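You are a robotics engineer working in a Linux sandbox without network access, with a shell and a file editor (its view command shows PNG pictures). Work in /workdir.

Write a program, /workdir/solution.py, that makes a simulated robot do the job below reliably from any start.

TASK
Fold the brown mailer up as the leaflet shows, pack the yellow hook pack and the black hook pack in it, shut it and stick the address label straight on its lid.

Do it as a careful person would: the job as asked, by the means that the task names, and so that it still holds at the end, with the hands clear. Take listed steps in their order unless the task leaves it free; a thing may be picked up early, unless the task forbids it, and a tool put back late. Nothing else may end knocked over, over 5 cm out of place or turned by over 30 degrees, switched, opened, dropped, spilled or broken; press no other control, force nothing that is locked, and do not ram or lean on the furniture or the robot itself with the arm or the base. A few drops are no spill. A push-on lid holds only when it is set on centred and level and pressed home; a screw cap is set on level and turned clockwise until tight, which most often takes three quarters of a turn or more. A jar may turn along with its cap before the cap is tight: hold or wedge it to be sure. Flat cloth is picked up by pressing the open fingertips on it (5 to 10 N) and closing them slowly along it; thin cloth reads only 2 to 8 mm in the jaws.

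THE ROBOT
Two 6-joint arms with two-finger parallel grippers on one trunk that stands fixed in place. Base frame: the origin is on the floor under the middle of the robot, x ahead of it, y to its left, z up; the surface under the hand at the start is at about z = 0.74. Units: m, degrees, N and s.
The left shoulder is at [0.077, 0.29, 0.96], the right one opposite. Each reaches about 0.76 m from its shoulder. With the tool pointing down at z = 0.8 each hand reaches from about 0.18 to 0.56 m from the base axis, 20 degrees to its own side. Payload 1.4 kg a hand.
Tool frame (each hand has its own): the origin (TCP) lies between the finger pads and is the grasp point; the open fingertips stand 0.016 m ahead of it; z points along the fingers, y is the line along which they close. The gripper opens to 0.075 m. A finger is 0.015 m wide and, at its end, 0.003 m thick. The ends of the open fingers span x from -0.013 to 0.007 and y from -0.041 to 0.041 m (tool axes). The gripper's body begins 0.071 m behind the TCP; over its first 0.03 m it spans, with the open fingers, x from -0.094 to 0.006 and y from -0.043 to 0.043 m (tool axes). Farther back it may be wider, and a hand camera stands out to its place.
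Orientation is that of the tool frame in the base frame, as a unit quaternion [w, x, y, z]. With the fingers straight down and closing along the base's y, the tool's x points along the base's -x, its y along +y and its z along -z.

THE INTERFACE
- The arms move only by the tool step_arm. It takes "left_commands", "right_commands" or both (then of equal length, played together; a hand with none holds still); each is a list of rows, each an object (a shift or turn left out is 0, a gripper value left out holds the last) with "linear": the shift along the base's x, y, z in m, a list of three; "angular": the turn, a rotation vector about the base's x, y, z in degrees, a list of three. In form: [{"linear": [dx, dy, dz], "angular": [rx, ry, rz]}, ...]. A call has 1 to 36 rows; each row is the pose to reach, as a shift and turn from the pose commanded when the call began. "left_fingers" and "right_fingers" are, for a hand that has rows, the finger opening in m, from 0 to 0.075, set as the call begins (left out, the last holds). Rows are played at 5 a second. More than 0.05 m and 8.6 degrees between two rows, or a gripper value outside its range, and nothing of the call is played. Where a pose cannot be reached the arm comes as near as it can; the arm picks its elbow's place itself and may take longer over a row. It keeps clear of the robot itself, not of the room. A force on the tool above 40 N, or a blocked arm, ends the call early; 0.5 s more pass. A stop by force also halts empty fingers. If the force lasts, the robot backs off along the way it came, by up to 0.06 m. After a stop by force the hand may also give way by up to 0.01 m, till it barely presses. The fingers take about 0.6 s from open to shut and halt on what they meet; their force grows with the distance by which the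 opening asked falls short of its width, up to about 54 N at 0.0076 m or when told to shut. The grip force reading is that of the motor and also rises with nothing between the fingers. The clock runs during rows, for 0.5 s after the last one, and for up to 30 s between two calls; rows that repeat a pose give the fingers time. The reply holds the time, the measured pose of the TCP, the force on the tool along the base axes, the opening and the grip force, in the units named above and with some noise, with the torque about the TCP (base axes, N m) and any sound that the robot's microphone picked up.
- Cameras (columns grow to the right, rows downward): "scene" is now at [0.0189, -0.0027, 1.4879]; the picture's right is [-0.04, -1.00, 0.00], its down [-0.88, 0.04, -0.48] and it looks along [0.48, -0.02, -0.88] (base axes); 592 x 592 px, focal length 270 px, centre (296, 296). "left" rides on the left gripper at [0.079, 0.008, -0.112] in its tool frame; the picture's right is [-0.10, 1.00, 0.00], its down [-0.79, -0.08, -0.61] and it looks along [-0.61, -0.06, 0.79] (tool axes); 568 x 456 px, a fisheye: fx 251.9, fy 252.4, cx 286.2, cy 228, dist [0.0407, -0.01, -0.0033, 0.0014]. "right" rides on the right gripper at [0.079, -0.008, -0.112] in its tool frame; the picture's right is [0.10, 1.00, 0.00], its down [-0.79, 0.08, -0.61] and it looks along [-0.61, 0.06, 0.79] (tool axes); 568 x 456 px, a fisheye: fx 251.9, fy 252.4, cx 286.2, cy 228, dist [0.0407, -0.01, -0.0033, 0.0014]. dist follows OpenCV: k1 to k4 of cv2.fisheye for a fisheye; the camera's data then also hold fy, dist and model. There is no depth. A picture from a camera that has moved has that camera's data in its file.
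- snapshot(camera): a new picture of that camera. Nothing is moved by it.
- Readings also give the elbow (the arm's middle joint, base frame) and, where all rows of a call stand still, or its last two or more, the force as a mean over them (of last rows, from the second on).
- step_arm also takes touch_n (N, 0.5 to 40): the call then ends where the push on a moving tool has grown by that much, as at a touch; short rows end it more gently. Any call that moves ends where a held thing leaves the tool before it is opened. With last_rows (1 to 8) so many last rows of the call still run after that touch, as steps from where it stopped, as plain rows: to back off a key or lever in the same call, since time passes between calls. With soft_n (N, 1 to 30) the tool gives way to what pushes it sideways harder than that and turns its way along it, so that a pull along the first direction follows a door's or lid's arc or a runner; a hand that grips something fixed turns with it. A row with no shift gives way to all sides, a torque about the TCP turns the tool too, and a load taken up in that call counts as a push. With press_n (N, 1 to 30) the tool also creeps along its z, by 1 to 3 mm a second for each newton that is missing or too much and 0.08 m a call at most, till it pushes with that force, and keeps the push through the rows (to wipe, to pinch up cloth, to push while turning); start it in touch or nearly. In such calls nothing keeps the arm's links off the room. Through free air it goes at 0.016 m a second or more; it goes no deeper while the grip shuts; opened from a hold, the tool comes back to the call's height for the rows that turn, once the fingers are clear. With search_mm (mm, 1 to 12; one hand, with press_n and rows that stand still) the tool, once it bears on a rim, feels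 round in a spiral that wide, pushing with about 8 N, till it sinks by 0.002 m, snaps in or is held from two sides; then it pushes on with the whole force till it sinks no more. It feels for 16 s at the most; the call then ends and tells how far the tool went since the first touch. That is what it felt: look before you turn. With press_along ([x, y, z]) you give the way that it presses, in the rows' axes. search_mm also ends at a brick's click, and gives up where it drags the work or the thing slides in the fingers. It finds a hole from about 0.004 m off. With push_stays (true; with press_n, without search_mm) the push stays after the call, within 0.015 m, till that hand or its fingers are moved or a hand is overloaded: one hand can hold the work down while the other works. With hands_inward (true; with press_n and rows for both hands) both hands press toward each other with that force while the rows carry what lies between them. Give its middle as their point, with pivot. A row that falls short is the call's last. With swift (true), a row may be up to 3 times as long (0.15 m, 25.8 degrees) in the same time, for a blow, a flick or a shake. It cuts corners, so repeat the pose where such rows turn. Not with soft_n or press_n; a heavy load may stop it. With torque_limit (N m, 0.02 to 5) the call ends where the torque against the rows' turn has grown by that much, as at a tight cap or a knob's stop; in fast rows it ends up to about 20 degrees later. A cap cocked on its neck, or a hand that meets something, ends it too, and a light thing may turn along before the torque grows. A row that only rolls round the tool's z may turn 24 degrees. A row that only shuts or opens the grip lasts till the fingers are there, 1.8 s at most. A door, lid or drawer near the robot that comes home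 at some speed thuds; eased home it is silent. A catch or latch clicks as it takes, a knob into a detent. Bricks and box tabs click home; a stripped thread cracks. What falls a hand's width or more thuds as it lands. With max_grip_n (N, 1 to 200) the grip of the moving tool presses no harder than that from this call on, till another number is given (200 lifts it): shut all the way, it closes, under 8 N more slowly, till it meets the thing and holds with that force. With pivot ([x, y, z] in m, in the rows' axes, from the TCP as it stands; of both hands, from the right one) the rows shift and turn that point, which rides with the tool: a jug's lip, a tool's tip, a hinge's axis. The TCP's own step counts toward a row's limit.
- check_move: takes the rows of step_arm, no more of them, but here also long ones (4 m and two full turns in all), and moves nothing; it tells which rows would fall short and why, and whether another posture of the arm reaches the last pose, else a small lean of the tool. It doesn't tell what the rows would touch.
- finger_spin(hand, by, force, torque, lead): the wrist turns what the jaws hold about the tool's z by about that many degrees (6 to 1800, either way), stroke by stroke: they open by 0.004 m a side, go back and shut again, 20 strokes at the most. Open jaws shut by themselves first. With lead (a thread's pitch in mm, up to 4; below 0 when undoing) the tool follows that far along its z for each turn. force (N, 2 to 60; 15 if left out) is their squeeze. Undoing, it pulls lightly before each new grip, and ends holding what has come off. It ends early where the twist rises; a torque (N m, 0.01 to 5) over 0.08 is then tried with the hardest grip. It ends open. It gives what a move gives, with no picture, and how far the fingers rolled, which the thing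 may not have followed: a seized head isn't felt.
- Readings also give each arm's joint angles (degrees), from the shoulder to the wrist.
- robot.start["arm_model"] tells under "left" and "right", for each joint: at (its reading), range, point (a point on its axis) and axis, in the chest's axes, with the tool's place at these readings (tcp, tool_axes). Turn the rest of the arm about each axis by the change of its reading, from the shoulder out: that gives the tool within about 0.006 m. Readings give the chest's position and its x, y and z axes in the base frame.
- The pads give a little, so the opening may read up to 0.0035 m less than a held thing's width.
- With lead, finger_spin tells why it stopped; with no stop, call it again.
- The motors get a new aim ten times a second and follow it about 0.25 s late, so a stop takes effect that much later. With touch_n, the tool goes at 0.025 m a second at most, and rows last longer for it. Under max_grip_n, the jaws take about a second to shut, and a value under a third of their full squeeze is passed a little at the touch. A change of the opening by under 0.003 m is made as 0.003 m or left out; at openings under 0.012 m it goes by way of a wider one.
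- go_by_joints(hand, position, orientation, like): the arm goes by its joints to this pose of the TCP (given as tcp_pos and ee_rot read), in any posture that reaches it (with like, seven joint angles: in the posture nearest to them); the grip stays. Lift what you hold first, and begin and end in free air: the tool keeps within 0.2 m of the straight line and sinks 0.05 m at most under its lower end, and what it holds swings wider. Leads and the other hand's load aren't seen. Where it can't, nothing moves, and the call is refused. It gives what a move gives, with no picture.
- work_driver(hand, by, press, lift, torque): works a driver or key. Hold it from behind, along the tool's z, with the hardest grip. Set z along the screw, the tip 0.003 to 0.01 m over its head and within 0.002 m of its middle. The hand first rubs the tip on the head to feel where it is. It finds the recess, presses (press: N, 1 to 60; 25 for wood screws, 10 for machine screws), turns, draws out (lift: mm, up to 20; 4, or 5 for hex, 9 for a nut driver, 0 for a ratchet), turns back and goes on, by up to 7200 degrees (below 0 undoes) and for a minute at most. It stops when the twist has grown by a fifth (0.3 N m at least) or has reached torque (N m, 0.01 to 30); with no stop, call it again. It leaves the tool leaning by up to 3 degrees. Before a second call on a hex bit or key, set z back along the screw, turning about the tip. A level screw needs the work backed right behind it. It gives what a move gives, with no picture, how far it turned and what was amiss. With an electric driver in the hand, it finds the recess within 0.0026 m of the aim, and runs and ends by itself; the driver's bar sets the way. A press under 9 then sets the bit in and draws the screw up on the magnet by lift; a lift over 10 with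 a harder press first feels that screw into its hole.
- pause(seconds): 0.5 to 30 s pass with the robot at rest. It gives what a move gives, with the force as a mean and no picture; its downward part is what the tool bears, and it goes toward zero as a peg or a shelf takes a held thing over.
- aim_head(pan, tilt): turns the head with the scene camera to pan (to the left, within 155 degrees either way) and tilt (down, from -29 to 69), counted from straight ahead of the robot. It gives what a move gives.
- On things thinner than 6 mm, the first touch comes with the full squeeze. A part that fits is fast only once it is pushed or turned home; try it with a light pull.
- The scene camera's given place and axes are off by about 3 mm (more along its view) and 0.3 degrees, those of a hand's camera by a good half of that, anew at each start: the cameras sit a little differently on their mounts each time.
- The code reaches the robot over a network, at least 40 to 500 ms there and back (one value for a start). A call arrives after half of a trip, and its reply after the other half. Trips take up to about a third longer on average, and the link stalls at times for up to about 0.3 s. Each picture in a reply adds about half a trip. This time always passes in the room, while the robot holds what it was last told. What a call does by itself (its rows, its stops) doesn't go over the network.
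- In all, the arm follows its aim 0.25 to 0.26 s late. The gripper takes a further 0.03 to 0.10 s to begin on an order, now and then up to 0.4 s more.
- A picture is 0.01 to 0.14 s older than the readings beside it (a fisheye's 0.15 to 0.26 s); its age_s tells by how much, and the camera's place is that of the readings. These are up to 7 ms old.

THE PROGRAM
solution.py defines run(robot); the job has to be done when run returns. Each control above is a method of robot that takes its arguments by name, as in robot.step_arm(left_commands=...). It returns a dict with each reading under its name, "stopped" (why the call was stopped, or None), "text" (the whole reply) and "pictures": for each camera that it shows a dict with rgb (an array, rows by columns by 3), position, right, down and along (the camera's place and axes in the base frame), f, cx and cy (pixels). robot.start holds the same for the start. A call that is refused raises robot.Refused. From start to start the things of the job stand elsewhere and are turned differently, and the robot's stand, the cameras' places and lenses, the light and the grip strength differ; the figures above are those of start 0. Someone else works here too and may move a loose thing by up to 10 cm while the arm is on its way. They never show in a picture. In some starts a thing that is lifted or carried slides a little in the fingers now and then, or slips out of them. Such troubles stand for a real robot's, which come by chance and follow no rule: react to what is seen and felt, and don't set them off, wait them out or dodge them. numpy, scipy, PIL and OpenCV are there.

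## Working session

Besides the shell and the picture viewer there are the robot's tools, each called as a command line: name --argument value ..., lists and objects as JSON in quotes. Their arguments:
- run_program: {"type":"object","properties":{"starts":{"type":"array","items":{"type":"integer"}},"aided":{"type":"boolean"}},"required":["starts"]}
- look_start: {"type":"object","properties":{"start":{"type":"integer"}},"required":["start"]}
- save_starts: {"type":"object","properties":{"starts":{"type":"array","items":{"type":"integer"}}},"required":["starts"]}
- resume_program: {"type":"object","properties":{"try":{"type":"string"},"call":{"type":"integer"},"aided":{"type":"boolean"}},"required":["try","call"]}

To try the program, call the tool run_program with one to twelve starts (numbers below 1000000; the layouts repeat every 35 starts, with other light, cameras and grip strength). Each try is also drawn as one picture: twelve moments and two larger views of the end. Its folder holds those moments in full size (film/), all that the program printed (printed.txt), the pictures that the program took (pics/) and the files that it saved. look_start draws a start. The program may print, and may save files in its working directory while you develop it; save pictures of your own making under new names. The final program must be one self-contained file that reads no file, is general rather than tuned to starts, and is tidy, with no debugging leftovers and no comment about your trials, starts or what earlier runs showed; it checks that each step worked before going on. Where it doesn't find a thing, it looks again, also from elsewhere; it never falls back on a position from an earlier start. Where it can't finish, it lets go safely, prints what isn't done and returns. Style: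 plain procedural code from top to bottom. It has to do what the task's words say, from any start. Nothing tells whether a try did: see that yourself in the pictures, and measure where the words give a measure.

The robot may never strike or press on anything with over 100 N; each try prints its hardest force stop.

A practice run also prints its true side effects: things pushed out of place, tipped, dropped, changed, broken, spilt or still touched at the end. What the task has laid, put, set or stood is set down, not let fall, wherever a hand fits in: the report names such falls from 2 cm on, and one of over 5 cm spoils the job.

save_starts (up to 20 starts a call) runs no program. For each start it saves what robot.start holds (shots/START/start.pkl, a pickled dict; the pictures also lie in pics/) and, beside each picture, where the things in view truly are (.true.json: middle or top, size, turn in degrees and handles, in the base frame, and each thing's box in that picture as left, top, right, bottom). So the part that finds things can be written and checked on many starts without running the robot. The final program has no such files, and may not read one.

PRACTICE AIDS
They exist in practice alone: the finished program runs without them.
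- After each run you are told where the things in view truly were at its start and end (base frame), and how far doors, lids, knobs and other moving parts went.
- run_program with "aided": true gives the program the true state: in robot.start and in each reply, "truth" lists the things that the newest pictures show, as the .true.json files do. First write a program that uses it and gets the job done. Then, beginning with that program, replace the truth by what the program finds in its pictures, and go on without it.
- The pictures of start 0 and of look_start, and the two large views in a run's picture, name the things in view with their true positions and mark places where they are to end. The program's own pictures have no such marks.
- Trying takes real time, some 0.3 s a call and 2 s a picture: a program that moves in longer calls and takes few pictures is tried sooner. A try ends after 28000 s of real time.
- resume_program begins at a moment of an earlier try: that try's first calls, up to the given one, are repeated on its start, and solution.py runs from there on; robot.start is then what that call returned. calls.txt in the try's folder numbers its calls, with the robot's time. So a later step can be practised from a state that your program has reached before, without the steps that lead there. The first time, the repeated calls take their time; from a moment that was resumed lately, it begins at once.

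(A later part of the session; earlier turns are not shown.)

```bash
cd /workdir; wc -l src/*; ls dev; ls runs | tail -20; nproc
```

```text
  178 src/a_base.py
  221 src/b_motion.py
  182 src/c_camera.py
   95 src/d_blank.py
  201 src/e_setup.py
   99 src/f_model.py
   90 src/g_things.py
  293 src/h_fold.py
  135 src/i_walls.py
  144 src/j_packs.py
  128 src/k_lid.py
   62 src/l_label.py
   70 src/m_job.py
 1898 total
E.npy
att.py
build.py
cal0.pkl
cal7.pkl
cam.py
clear.py
col.py
col2.py
dry.py
dry2.py
ed.py
errmodel.py
fitcal.py
fric.py
harness.py
k0.py
k1.py
keys.py
lg.sh
lib.py
m.png
m0.png
m1.png
m2.png
maps.py
plans.py
poses.pkl
rec.py
show.py
slow.py
spheres.pkl
stiff.py
sum.sh
syn.pkl
t_all.py
t_blank.py
t_body.py
t_c2.py
t_col.py
t_ear.py
t_ear2.py
t_fork.py
t_hold.py
t_leaf.py
t_low.py
t_low2.py
t_map.py
t_map2.py
t_map3.py
t_map4.py
t_map5.py
t_pack3.py
t_park.py
t_pk.py
t_pk2.py
t_plan.py
t_plan2.py
t_tab.py
t_table.py
t_things.py
t_things2.py
t_tr.py
t_track.py
t_under.py
t_wall.py
tab.py
x1.py
x10.py
x11.py
x12.py
x13.py
x14.py
x15.py
x16.py
x17.py
x18.py
x19.py
x2.py
x20.py
x21.py
x22.py
x3.py
x4.py
x5.py
x5_walls.py
x6.py
x7.py
x8.py
x9.py
x_body.py
x_cal.py
x_data.py
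x_txt.py
094_start5
094_start7
094_start9
095_start2
096_start2
097_start1
097_start2
097_start3
097_start5
097_start7
097_start9
098_start3
099_start1
099_start19
099_start26
099_start27
099_start3
099_start31
099_start4
099_start9
2
```

```bash
cd /workdir; cat src/e_setup.py; cat dev/dry2.py
```

```text
# ---------------------------------------------------------------- getting ready

def ease(hand, T, more=np.zeros((0, 3))):
    """How far a pose keeps from the joints' limits, and the arm from the base plate, from the things on the table, from
    more points and from the table's left end, where a wall may stand; in degrees, or steps of 2 mm. Below 0 it is not to be had."""
    margin = motor_joints(hand, T)[1]
    centres, radii = arm_balls(hand, joints_for(hand, T)[0])
    plate = np.maximum(centres[10:, 0] - PLATE[0], centres[10:, 2] - PLATE[1]) - 0.8 * radii[10:]
    x, y, _ = (apply(inv(S["table"]), centres[4:]) + np.r_[S["table size"] * (1, -1), 0]).T
    wall = np.minimum(-y, np.hypot((x - 0.04).clip(0), (-0.09 - y).clip(0))) - np.r_[0.09, radii[5:] + 0.01]
    offsets = centres[10:-2, None] - np.vstack([S["obstacles"], more])
    offsets[..., 2] = offsets[..., 2].clip(0)
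    things = np.linalg.norm(offsets, axis=2).min(1, initial=1) - radii[10:-2]
    return min(margin, 500 * min(plate.min(), wall.min(), things.min()))


def on_table_by(points):
    """How far the points all keep inside the table's edges."""
    return np.min(S["table size"] - np.abs(apply(inv(S["table"]), points)[..., :2]))


SIGHT_POSTURES = ((0, 0.04, 0.13, 0, 0, 0), (-0.08, 0.1, 0.08, -30, -25, 0), (-0.04, -0.05, 0.07, 70, 0, -25), (0.08, 0, 0.07, 90, -10, 20),
                  (0.1, 0.06, 0.08, 0, -30, 20), (0.06, 0.1, 0.07, -80, -10, -20), (-0.06, 0.06, 0.06, -60, 10, 20), (0, 0.06, 0.1, 20, 10, -15))


def calibrate_arm(hand, count):
    """Sights the flat blank with a hand's camera from one posture after the other, till it has so many sights."""
    s, blank, sights = SIDE[hand], S["box"], S["sights"][hand]
    reach = blank[:3, 3] - (0.06, 0.3 * s, TABLE)
    centre = blank[:3, 3] - unit(reach) * max(0, np.linalg.norm(reach) - 0.46)
    toward = np.degrees(np.arctan2(reach[1], reach[0]))
    for dx, dy, height, yaw, pitch, lean in np.roll(SIGHT_POSTURES, -len(sights), 0):
        R = rz(toward) @ ry(pitch) @ rx(s * lean) @ rz(s * yaw) @ DOWN
        T = pose(R, centre + vec(dx, s * dy, height))
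        if len(sights) < count and ease(hand, T) > 3:
            move({hand: swing(hand, S["aim"][hand], T)}, speed=0.2, rest=1)
            if not sights:
                balance_hand_camera(hand)
            sight_blank(hand, blank)
    require(len(sights) > count / 2, f"the {hand} hand's camera did not find the blank")


DRAG_SPOTS = np.c_[vec((0, 125), (88, 110), (170, 0), (88, -110), (0, -125), (-88, -110), (-90, 0), (-88, 110)) / 1000, [CARD] * 8]


def drag(goal):
    """Presses a fingertip of each hand on the blank, far apart, and slides it toward the goal pose, turning it by
    50 degrees at most. Where both hands do not reach it, the nearer one draws it closer."""
    start, twist = S["box"], yaw_of(inv(S["box"]) @ goal)
    goal = goal @ pose(rz(np.clip(twist, -50, 50) - twist))
    heading = rz(np.degrees(np.arctan2(start[1, 3], start[0, 3])))
    down = vec(0, 0, -7)
    ends = lambda hand, poses: [U for T in (poses[0], poses[-1]) for U in (T, raised(T, 0.07), wound_up(hand, T, down))]

    def way(hand, spot):
        tips = [apply(between(start, goal, f), spot) for f in np.linspace(0, 1, 7)]
        ways = [[pose(R, tip - R @ TIP) for tip in tips] for R in (
            heading @ ry(-pitch) @ rx(-SIDE[hand] * lean) @ DOWN for lean, pitch in ((20, 10), (20, -10), (30, 25), (45, 35), (15, 40)))]
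        return easiest(hand, lambda poses: ends(hand, poses), ways)

    def merit(ways):
        tips = np.array([[apply(T, TIP) for T in poses] for poses in ways.values()])
        apart = ((tips[0] - tips[-1]) @ heading)[:, 1].min()
        return min(8, 500 * on_table_by(tips) - 4, 200 * apart - 20, *(ease(h, T) for h in ways for T in ends(h, ways[h]))) + 10 * apart

    ways = max(({"left": way("left", a), "right": way("right", b)} for a, b in zip(DRAG_SPOTS, np.roll(DRAG_SPOTS, 4, 0))), key=merit)
    if merit(ways) < 0:
        nearer = "left" if start[1, 3] > 0 else "right"
        ways = {nearer: way(nearer, (0, 0, CARD))}
    for hand in ways:
        if len(S["sights"][hand]) < 3:
            calibrate_arm(hand, 3)
            park(hand)
    paths = {}
    for hand, poses in ways.items():
        hop(hand, raised(poses[0], 0.025), 0.07, 0)
        pulls = [down + 4 * (B - A)[:3, 3] / (distance(A, B) + 0.0003) for A, B in zip(poses, poses[1:])]
        paths[hand] = [poses[0], (poses[0], down), *zip(poses[1:], pulls), (poses[-1], down), poses[-1], raised(poses[-1], 0.07)]
    move(paths, speed=0.08)
    park(*ways)


def locate_blank():
    """Finds the flat blank, with the hands parked, turning the head if need be; gives the picture."""
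    for pan, tilt in ((None, None), (20, 55), (-15, 55), (0, 62)):
        if pan is not None:
            S["reply"] = S["robot"].aim_head(pan=pan, tilt=tilt)
        picture = without_arms(look("scene"), S["reply"])
        blank = find_blank(picture)
        if blank is not None:
            S["box"] = blank
            return picture
    raise Failed("the flat mailer was not found")


def find_obstacles(pictures):
    """Notes points on top of all that stands or lies on the table, but for the blank. Small patches are as low as a pack."""
    xs, ys = [np.arange(0.03 - size, size - 0.03, 0.005) for size in S["table size"]]
    rgb = np.max([plan_view(picture, S["table"], xs, ys) for picture in pictures], 0)
    free = (is_table(rgb) > 0.9) & (rgb.sum(-1) > 0.5 * S["table colour"].sum())
    cells = apply(S["table"], np.stack(np.broadcast_arrays(xs[:, None], ys, 0.0), -1))
    beside = depths(OUTLINE, apply(inv(S["box"]), cells.reshape(-1, 3))).reshape(free.shape) < -0.012
    taken = cv2.morphologyEx((~free * is_seen(rgb) * beside).astype(np.uint8), cv2.MORPH_OPEN, np.ones((3, 3)))
    _, patches, stats, _ = cv2.connectedComponentsWithStats(taken)
    cells[..., 2] += np.where(stats[patches, 4] * 0.005 ** 2 > 0.011, FEEDER_TOP + 0.005, PACK[:, 2].max())
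    points, label = cells[::2, ::2][taken[::2, ::2] > 0], find_label(pictures[-1])
    if label is not None:
        points = np.vstack([points, apply(label, np.linspace(LABEL, np.roll(LABEL, 1, 0), 5).reshape(-1, 3))])
    S["obstacles"] = points[points[:, 0] > PLATE[0] + 0.05]


def depths(polygon, points):
    """How far the points lie inside a polygon."""
    polygon = polygon.astype(np.float32)
    return np.array([cv2.pointPolygonTest(polygon, (x, y), True) for x, y, _ in points.tolist()])


def survey():
    """Finds the blank, the table and what stands on it."""
    S.update({"angles": dict.fromkeys(PANELS, 0.0), "table": on_table(0.5, 0.15, 0), "table size": vec(0.4, 0.65)})
    park(*HANDS)
    balance_scene_camera()
    picture = locate_blank()
    calibrate_head(picture, S["box"])
    S["table colour"] = table_colour(picture)
    first = locate_blank()
    find_table(first)
    park(*HANDS)
    second = locate_blank()
    find_table(second)
    find_obstacles([first, second])


# The room that the blank and the fingers need, and the points of the floor that have to stay on the table. Then, for each
# stage of the job, the hands' most awkward poses: hand, fingertips in mm, lean, pitch and roll.
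ROOM = vec((-135, 165), (-65, 240), (65, 240), (230, 145), (292, 80), (292, -80), (230, -145), (65, -240), (-65, -240), (-135, -165)) / 1000
FEET = vec((-0.055, 0.09, 0), (-0.055, -0.09, 0), (-0.04, -0.135, 0))
FRONT_POSES = [("left", (-32, 88, -65), 19, -5, -2), ("left", (48, 40, 93), 40, 0, 0), ("right", (-90, -97, 26), 42, 0, 0),
               ("right", (-70, -102, 38), 42, -40, 0)]
TAKING_POSES = [("right", (-70, -36, 31), 33, 24, 90)]
LID_POSES = [("left", (27, 83, 110), 75, 76, 5), ("left", (45, 89, 112), 72, 75, 10), ("left", (164, 89, 55), 66, 4, 8)]
BACK_POSES = [("left", (-127, 101, -8), 22, -7, 45), ("left", (155, 150, 51), 62, 20, 0), ("left", (83, 150, 90), 62, 0, 0),
              ("right", (-53, -202, -65), 31, -9, 93), ("right", (-12, -172, 3), 42, 0, 90)]
SIDE_POSES = [("left", (-75, 122, 44), 50, 15, 90), ("left", (-30, 235, 27), 35, 15, 0), ("left", (-4, 100, -15), -2, 42, 4),
              ("left", (60, 130, 33), 49, 50, 92), ("left", (89, 150, 79), 62, 0, 0), ("right", (89, -150, 79), 62, 0, 0), ("right", (104, -150, 71), 62, 10, 0)]
PACKING_POSES = [("left", (-30, 31, 103), -7, 41, 6), ("left", (5, -31, 73), 7, 41, -6), ("left", (5, 31, 63), -7, 41, 6)]
CLOSING_POSES = [("left", (32, -20, 80), 22, 0, 90), ("right", (-54, -20, 84), -12, 55, 90), ("right", (56, -49, 233), 35, 0, 90),
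                 ("right", (83, -105, 115), 62, 0, 0), ("right", (83, 10, 54), 62, 0, 0), ("left", (71, 146, 144), 60, 0, 90)]


def mirrored(poses):
    return [(other(hand), (u, -v, z), *slant) for hand, (u, v, z), *slant in poses]


def choose_place(poses, depth=0.15, feet=FEET):
    """The mailer's pose at which the hands reach these poses most easily, while the room around it, up to this depth behind
    its middle, is free and its feet are on the table; also how bad that pose still is."""
    room = np.minimum(ROOM, (depth, 1))
    poses = [(hand, inv(S["box"]) @ slanted(hand, vec(*tip) / 1000, *slant)) for hand, tip, *slant in poses]

    def badness(x):
        box = on_table(x[0] / 100, x[1] / 100, 2 * x[2])
        shortfalls = np.array([ease(hand, box @ T) for hand, T in poses])
        intrusion = depths(room, apply(inv(box), S["obstacles"])).clip(0)
        return (np.sum(np.exp(np.minimum(-shortfalls / 5, 1)) + (-shortfalls).clip(5) - 5) + (intrusion.max(initial=0) / 0.012) ** 2
                + np.sum((intrusion / 0.04) ** 2) + (min(0, on_table_by(apply(box, feet))) / 0.003) ** 2 + (x[2] / 25) ** 2
                + 0.3 * distance(box, S["box"]))

    fits = [minimize(badness, x, method="Nelder-Mead", options=dict(initial_simplex=x + 2 * np.eye(4, 3), xatol=0.2, fatol=0.02))
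            for x in (vec(37, 1, 2), vec(37, 12, 6))]
    best = min(fits, key=lambda fit: fit.fun)
    return on_table(best.x[0] / 100, best.x[1] / 100, 2 * best.x[2]), best.fun


def lifting_place(hand):
    """The place at which a hand best lifts the front wall by the ear on its side."""
    poses = FRONT_POSES if hand == "right" else mirrored(FRONT_POSES)
    return choose_place(poses + TAKING_POSES, 0.3, np.vstack([FEET, (-0.095, SIDE[hand] * 0.15, 0)]))


def make_ready():
    """Slides the blank to where the arms can work on it, and calibrates them on it there."""
    places = {hand: lifting_place(hand) for hand in HANDS}
    S["ear hand"] = min(HANDS, key=lambda hand: places[hand][1] + 0.05 * SIDE[hand])
    goal = places[S["ear hand"]][0]
    for drags_left in range(6, -1, -1):
        if distance(S["box"], goal) < 0.012 and angle_between(S["box"], goal) < 5:
            break
        require(drags_left, "the blank could not be slid to its place")
        drag(goal)
        locate_blank()
    for hand in HANDS:
        calibrate_arm(hand, 8)
        park(hand)
    before = S["box"]
    locate_blank()
    if distance(before, S["box"]) > 0.004 or angle_between(before, S["box"]) > 1.5:
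        S.update(sights={h: [] for h in HANDS}, error={h: np.zeros(20) for h in HANDS})
        raise Failed("the blank has been moved")
# dry run of the whole job on synthetic surveys: least margins per stage
exec(open('/workdir/dev/lib.py').read())
import os,inspect
from multiprocessing import Pool
def truths(s):
    D={}
    for f in glob.glob(f'/workdir/shots/{s}/pics/*.true.json'):
        t=json.load(open(f))
        for x in (t if isinstance(t,list) else t.get('things',t)): D[x['name'],tuple(x.get('centre',()))]=x
    return list(D.values())
def synth(s):
    r=fake(s); pic=without_arms(look('scene'),r.start); T=truths(s); get=lambda n:[x for x in T if x['name']==n]
    b=get('brown mailer'); S['box']=on_table(*b[0]['centre'][:2],b[0]['yaw']+90) if b else find_blank(pic)
    S['table colour']=table_colour(pic); xs,ys=np.arange(-.1,1.3,.01),np.arange(-.8,1.2,.01); rgb=plan_view(pic,on_table(0,0,0),xs,ys); top=S['table colour']
    m=((np.abs(rgb/(rgb.sum(-1,keepdims=True)+1)-top/top.sum()).max(-1)<0.025)&(rgb.sum(-1)>0.62*top.sum()))*1.; G=np.stack(np.broadcast_arrays(xs[:,None],ys,TABLE),-1)
    v=np.where(m>0,1,-.3*is_seen(rgb)); yaw=45 if s in(4,15,27) else 0; Q=apply(pose(rz(-yaw)),G)
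    c=max(((x,y) for x in (np.arange(.56,.72,.01) if yaw else np.arange(.515,.75,.05)) for y in (np.arange(-.15,.3,.01) if yaw else np.arange(-.02,.2,.05))),key=lambda c:v[(abs(Q[...,0]-c[0])<.325)&(abs(Q[...,1]-c[1])<.55)].sum())
    S['table']=on_table(*(rz(yaw)@(*c,0))[:2],yaw); S['table size']=vec(.322,.546); L=apply(inv(S['table']),G)
    wh=(rgb.min(-1)>1.25*top.max())&(L[...,0]>.13)&(L[...,0]<.3)&(abs(L[...,1])<.5)&(warmth(rgb)<.06); ly=np.median(L[wh][:,1]) if wh.sum()>30 else 0
    O=[G[(L[...,0]>.13)&(L[...,0]<.29)&(abs(L[...,1]-ly)<.215)]+(0,0,.08)]; packs=[on_table(*x['centre'][:2],x['yaw']) for x in get('hook pack')]
    l=get('address label'); l=l[0] if l else dict(centre=[.5,-.3],yaw=-90); lab=raised(on_table(*l['centre'][:2],l['yaw']+90),.075)
    F=apply(inv(lab),G); P=G[(F[...,0]>-.02)&(F[...,0]<.1)&(abs(F[...,1])<.06)]; O+=[P+(0,0,.08),P[::2]*(1.11,1.11,1)+(0,0,.08),apply(lab,np.linspace(LABEL,np.roll(LABEL,1,0),5).reshape(-1,3))]
    for p in packs: F=apply(inv(p),G); O.append(G[(abs(F[...,0])<.042)&(abs(F[...,1])<.03)]+(0,0,.018))
    S['obstacles']=np.vstack(O); S.pop('robot'); S['reply']={k:v for k,v in S['reply'].items() if k!='pictures'}
    return dict(S),packs,lab
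REC=[]; LAST=[0]; ON=[0]; _mj,_wu,_move,_drag,_cp=motor_joints,wind_up,move,drag,choose_place
def motor_joints(h,T):
    q,m=joints_for(h,T); LAST[0]=m; return q,m
def terms(h,q,w):
    c,r=arm_balls(h,q); cw=arm_balls(h,q+w)[0] if w.any() else c
    plate=(np.maximum(cw[10:,0]-PLATE[0],cw[10:,2]-PLATE[1])-0.8*r[10:]).min()
    x,y,_=(apply(inv(S['table']),c[4:])+np.r_[S['table size']*(1,-1),0]).T
    wall=(np.minimum(-y,np.hypot((x-0.04).clip(0),(-0.09-y).clip(0)))-np.r_[0.09,r[5:]+0.01]).min()
    o=c[10:-2,None]-S['obstacles']; o[...,2]=o[...,2].clip(0)
    return dict(j=LAST[0],plate=500*plate,wall=500*wall,obs=500*(np.linalg.norm(o,axis=2).min(1)-r[10:-2]).min())
def wind_up(h,q,f):
    w=_wu(h,q,f)
    if ON[0]:
        k,e=min(terms(h,q,w).items(),key=lambda t:t[1]); REC.append((e,k,h[0],ON[0],STAGE[0],tuple(int(v) for v in apply(inv(S['box'])@arm_frames(h,q)[4],TIP)*1000)))
    return w
def move(*a,**k):
    ON[0]='>'.join([f.function for f in inspect.stack(0)[1:5] if f.function not in('work','<lambda>','keep_trying','run')][:2][::-1]); _move(*a,**k); ON[0]=0
    if 'lock_side' in [f.function for f in inspect.stack(0)[1:4]]:
        S['n']=S.get('n',0)+1; S['clicks']=int(S['side']=='right' or S['n']>5)
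def play(c,**k): S['command'].update({h:r[-1] for h,r in c.items()})
def nothing(*a,**k): pass
renew_command=settle=insist=look=balance_hand_camera=locate_blank=survey=without_arms=nothing
def sight_blank(h,b): S['sights'][h].append(1)
def tool(h): return S['aim'][h]
def opening(h): return dict(roll_side=.009,take_pack=.047,carry_in=.047,crease_wing=.006).get(inspect.stack(0)[1].function,.002)
def track(*a,**k):
    if S['angles']['back']>30 and S['angles']['front']<80: S['angles']['front']=50
    if S['angles']['back']==88 and not S.get('side'): S['angles']['back']=80
    return .9
def require(c,t):
    if not c and 'cannot reach' not in t: raise Failed(t)
def drag(goal):
    PL.append('d'); before=len(REC); _drag(goal); tw=yaw_of(inv(S['box'])@goal); two=len({r[2] for r in REC[before:] if r[3].endswith('drag')})==2
    S['box']=goal@pose(rz((np.clip(tw,-50,50) if two else 0)-tw))
def choose_place(*a,**k):
    B,bad=_cp(*a,**k); return B,bad
def find_pack(c,p): return PK.get(c)
def fit_pack(p,T): return T,1
def find_label(p): return LAB[0]
def fit_label(p,T,*a): return T,1
def fit_solids(*a,**k): return np.zeros(3),1
def packed(): return dict(IN)
_pd,_dp,_tp=put_down,draw_pack,take_pack
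def take_pack(h,c,p,g): _tp(h,c,p,g); S['g']=c,g
def put_down(h,T,w):
    _pd(h,T,w); c,g=S['g']; P=T@inv(g); S['obstacles']=S['obstacles'][np.linalg.norm((S['obstacles']-PK[c][:3,3])[:,:2],axis=1)>.06]
    if w<.06: IN[c]=(inv(S['box'])@P)[1,3]; del PK[c]
    else: PK[c]=on_table(P[0,3],P[1,3],yaw_of(P)); PL.append('turn')
def draw_pack(h,p,o):
    _dp(h,p,o); c=[k for k in PK if PK[k] is p][0]; d=apply(S['aim'][h],TIP)-p[:3,3]; d[2]=0; PK[c]=shifted(p,d+unit(d)*.04); PL.append('draw')
STAGE=['']; PK={}; IN={}; LAB=[0]; PL=[]; clear_hands=begin=nothing
def keep_trying(step,*a):
    STAGE[0]='_'.join((step.__name__,)+a).replace('fold_','').replace('put_in_','')
    try: step(*a)
    except Failed as e: PL.append(f'FAILED {e}')
    if step in(fold_front_wall,fold_back_wall,fold_side,fold_flap): PL.append('(%.0f,%.0f,%.0f)'%(*S['box'][:2,3]*100,yaw_of(S['box'])))
def one(s):
    d,packs,lab=SYN[s]; S.clear(); S.update(pickle.loads(pickle.dumps(d))); REC.clear(); PL.clear(); IN.clear(); PK.clear(); PK.update(zip(PACK_VOTES,(packs*2)[:2])); LAB[0]=lab
    park(*HANDS); REC.clear(); run(None); W={}
    for r in sorted(REC): W.setdefault((r[4],r[2]),r)
    return f'{s} {S["ear hand"][0]} '+''.join(PL)+''.join(f'\n    {r[0]:.0f} {r[1]} {r[2]} {r[4]}:{r[3]} {r[5]}' for r in W.values() if r[0]<LIM)
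if not os.path.exists('/workdir/dev/syn.pkl'):
    g={}; exec(open('/workdir/dev/dry2.py').read().split('REC=[]')[0],g); pickle.dump([g['synth'](s) for s in range(35)],open('/workdir/dev/syn.pkl','wb'))
SYN=pickle.load(open('/workdir/dev/syn.pkl','rb')); LIM=float(os.environ.get('LIM',-2))
if __name__=='__main__':
    with Pool(2) as P:
        for o in P.imap(one,[int(a) for a in sys.argv[1:]] or range(35)): print(o,flush=True)
```

```bash
cd /workdir; export OMP_NUM_THREADS=1 OPENBLAS_NUM_THREADS=1; time LIM=-3 python3 dev/dry2.py > /tmp/dry.txt 2>&1; wc /tmp/dry.txt; head -c 14000 /tmp/dry.txt
```

```text
  82  452 4690 /tmp/dry.txt
0 r d(35,-3,10)(38,-2,0)(39,-1,6)(43,1,-1)(40,0,-3)
    -12 obs r side_right:fold_back_ear>hop (67, -189, 55)
1 l d(44,-6,2)(43,-5,-1)(41,-7,-6)(41,-8,-4)(42,-2,-5)
    -5 wall l pack_black:seek>park (-93, 261, 337)
2 l d(40,5,-1)(38,4,-4)(35,-8,-13)(37,5,-5)(40,6,-1)
    -7 wall l pack_black:seek>park (-58, 116, 276)
3 r d(41,14,1)(37,5,-6)(40,11,8)(38,16,9)draw(40,5,1)
    -6 obs r side_right:fold_back_ear>hop (67, -189, 55)
4 r d(38,27,4)(44,9,17)(40,15,8)(39,16,9)(41,15,1)
    -14 j r stick_label:one>stick_label (291, -24, 75)
    -5 j l side_left:fold_back_ear>hop (72, 189, 49)
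    -5 j l wing_left:crease_wing>hop (75, 147, 144)
5 r d(38,11,3)(38,6,-4)(40,13,9)(36,18,12)(40,7,-0)
6 r d(41,11,1)(37,3,-6)(38,10,6)(38,15,9)(40,4,-0)
7 l d(39,-2,-1)(39,1,-0)(36,-13,-10)(38,5,2)turn(40,4,-1)
    -14 j l pack_black:turn_pack>hop (164, 193, 124)
8 r d(41,11,1)(39,3,-2)(35,-10,-12)(38,11,3)draw(40,6,-0)
9 r d(43,2,-3)(39,1,-5)(38,2,4)(40,4,-4)turndraw(40,2,-3)
    -20 wall l pack_yellow:seek>park (-27, 313, 228)
    -5 obs r side_right:fold_side>fold_back_ear (83, -164, 40)
    -4 wall l pack_black:seek>park (-70, 139, 296)
10 r d(35,-0,10)(38,-1,-1)(35,3,-3)(38,2,6)(40,1,-3)
    -6 obs r side_right:fold_back_ear>hop (67, -189, 55)
11 r d(40,10,1)(40,0,-2)(36,6,-5)(40,11,4)(40,5,-0)
12 r d(41,8,0)(38,5,0)(42,7,5)(39,11,4)turndrawturn(40,3,-2)
    -15 j l pack_black:turn_pack>hop (194, 193, 123)
    -10 wall l pack_yellow:seek>park (13, 306, 241)
    -7 obs r side_right:fold_back_ear>hop (67, -189, 55)
13 r d(37,10,10)(38,5,-3)(39,8,9)(35,11,4)(40,6,1)
    -13 obs r side_right:fold_side>fold_back_ear (83, -164, 40)
14 r d(35,11,11)(36,6,-6)(38,13,9)(36,16,12)(40,5,0)
    -6 obs r side_right:fold_back_ear>hop (67, -189, 55)
15 r dd(36,29,6)(37,20,6)(40,16,9)(39,17,10)FAILED a pack is out of reach(40,17,4)
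    -14 j r front_wall:fold_front_wall>raise_front_wall (-54, -27, 51)
    -10 j l side_left:fold_back_ear>hop (72, 189, 49)
    -4 j l wing_left:crease_wing>hop (75, 147, 144)
    -4 wall l pack_black:seek>park (-81, 150, 255)
    -4 j l back_wall:raise_back_wall>leave_lid (83, 149, 81)
16 r d(35,11,11)(39,6,1)(35,-7,-12)(39,15,10)turn(40,6,1)
    -13 obs r side_right:fold_back_ear>hop (67, -189, 55)
17 r d(41,17,1)(37,6,-4)(40,13,8)(38,17,10)(40,6,1)
18 r d(41,0,-1)(41,-2,-2)(36,-14,-12)(39,0,-3)(40,0,-3)
19 r ddd(35,11,11)(38,5,-2)(33,-9,-16)(38,11,0)FAILED a pack is out of reach(40,5,-1)
    -11 obs r side_right:fold_side>fold_back_ear (83, -164, 40)
    -4 wall l pack_black:seek>park (-48, 90, 276)
20 r d(42,6,-1)(41,-2,-2)(42,0,3)(43,1,-1)draw(42,-1,-4)
21 l d(36,-6,-3)(36,-6,-2)(32,-16,-17)(31,-2,18)(40,3,-1)
    -14 obs r side_right:fold_back_ear>hop (67, -189, 55)
    -8 plate l pack_black:put_in_pack>carry_in (-6, 30, 79)
    -3 plate l pack_yellow:put_in_pack>carry_in (-6, -30, 79)
22 r d(41,18,1)(38,8,-1)(33,-4,-16)(35,19,11)(34,8,7)
    -12 obs r side_right:fold_back_ear>hop (67, -189, 55)
    -10 plate r stick_label:one>stick_label (-53, -20, 84)
23 l d(36,8,-2)(36,7,2)(35,-4,-11)(35,20,14)turn(34,8,7)
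    -10 plate r stick_label:one>stick_label (-53, -20, 84)
    -7 obs r side_right:fold_back_ear>hop (67, -189, 55)
24 l d(40,13,3)(39,13,4)(36,4,-8)(35,4,-4)drawturn(39,10,1)
    -7 obs r side_left:right_back_wall>push_lid (104, -88, 70)
25 r d(41,3,-0)(38,4,-0)(38,9,5)(40,10,7)(40,2,-2)
26 r d(35,9,8)(39,6,1)(36,-7,-10)(36,17,13)turn(40,6,0)
27 r d(40,33,-3)(41,21,17)(41,22,7)(35,26,12)turnFAILED a pack is out of reach(42,21,6)
    -63 j r front_wall:fold_front_wall>raise_front_wall (-74, -82, 43)
    -40 j r shut_lid:one>shut_lid (52, -7, 55)
    -27 j r side_left:right_back_wall>leave_lid (71, -65, 79)
    -26 j l side_left:fold_back_ear>hop (72, 189, 49)
    -22 j r stick_label:one>stick_label (-34, -31, 75)
    -19 j r back_wall:fold_back_wall>lift_lid (-72, -38, 59)
    -10 j l wing_left:crease_wing>hop (75, 147, 144)
28 r d(35,-1,10)(36,-1,-4)(39,-0,6)(35,3,1)(40,1,-3)
    -13 obs r side_right:fold_back_ear>hop (67, -189, 55)
    -10 wall l pack_black:seek>park (-34, 149, 296)
29 r d(35,8,11)(38,6,-1)(41,11,7)(39,13,6)turn(40,4,-0)
    -11 obs r side_right:fold_back_ear>hop (67, -189, 55)
30 r d(42,1,-3)(41,1,-1)(41,1,-1)(42,3,0)(40,1,-2)
31 l d(36,-4,-4)(37,-4,-3)(39,6,1)(39,6,3)drawturn(40,-2,-3)
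    -7 obs r side_right:fold_back_ear>hop (67, -189, 55)
32 r d(35,8,11)(37,5,-4)(42,8,4)(40,14,8)(40,3,-1)
33 r d(35,5,11)(40,5,17)(41,5,3)(38,11,10)(40,1,-2)
    -15 j r stick_label:one>stick_label (-84, -380, 82)
34 r d(39,10,4)(39,3,-2)(35,-10,-11)(38,11,2)(40,6,0)
    -4 obs r side_left:right_back_wall>push_lid (104, -57, 70)
    -3 obs r side_right:fold_side>fold_back_ear (75, -176, 48)
real	2m7.879s
user	4m12.609s
sys	0m0.412s
```

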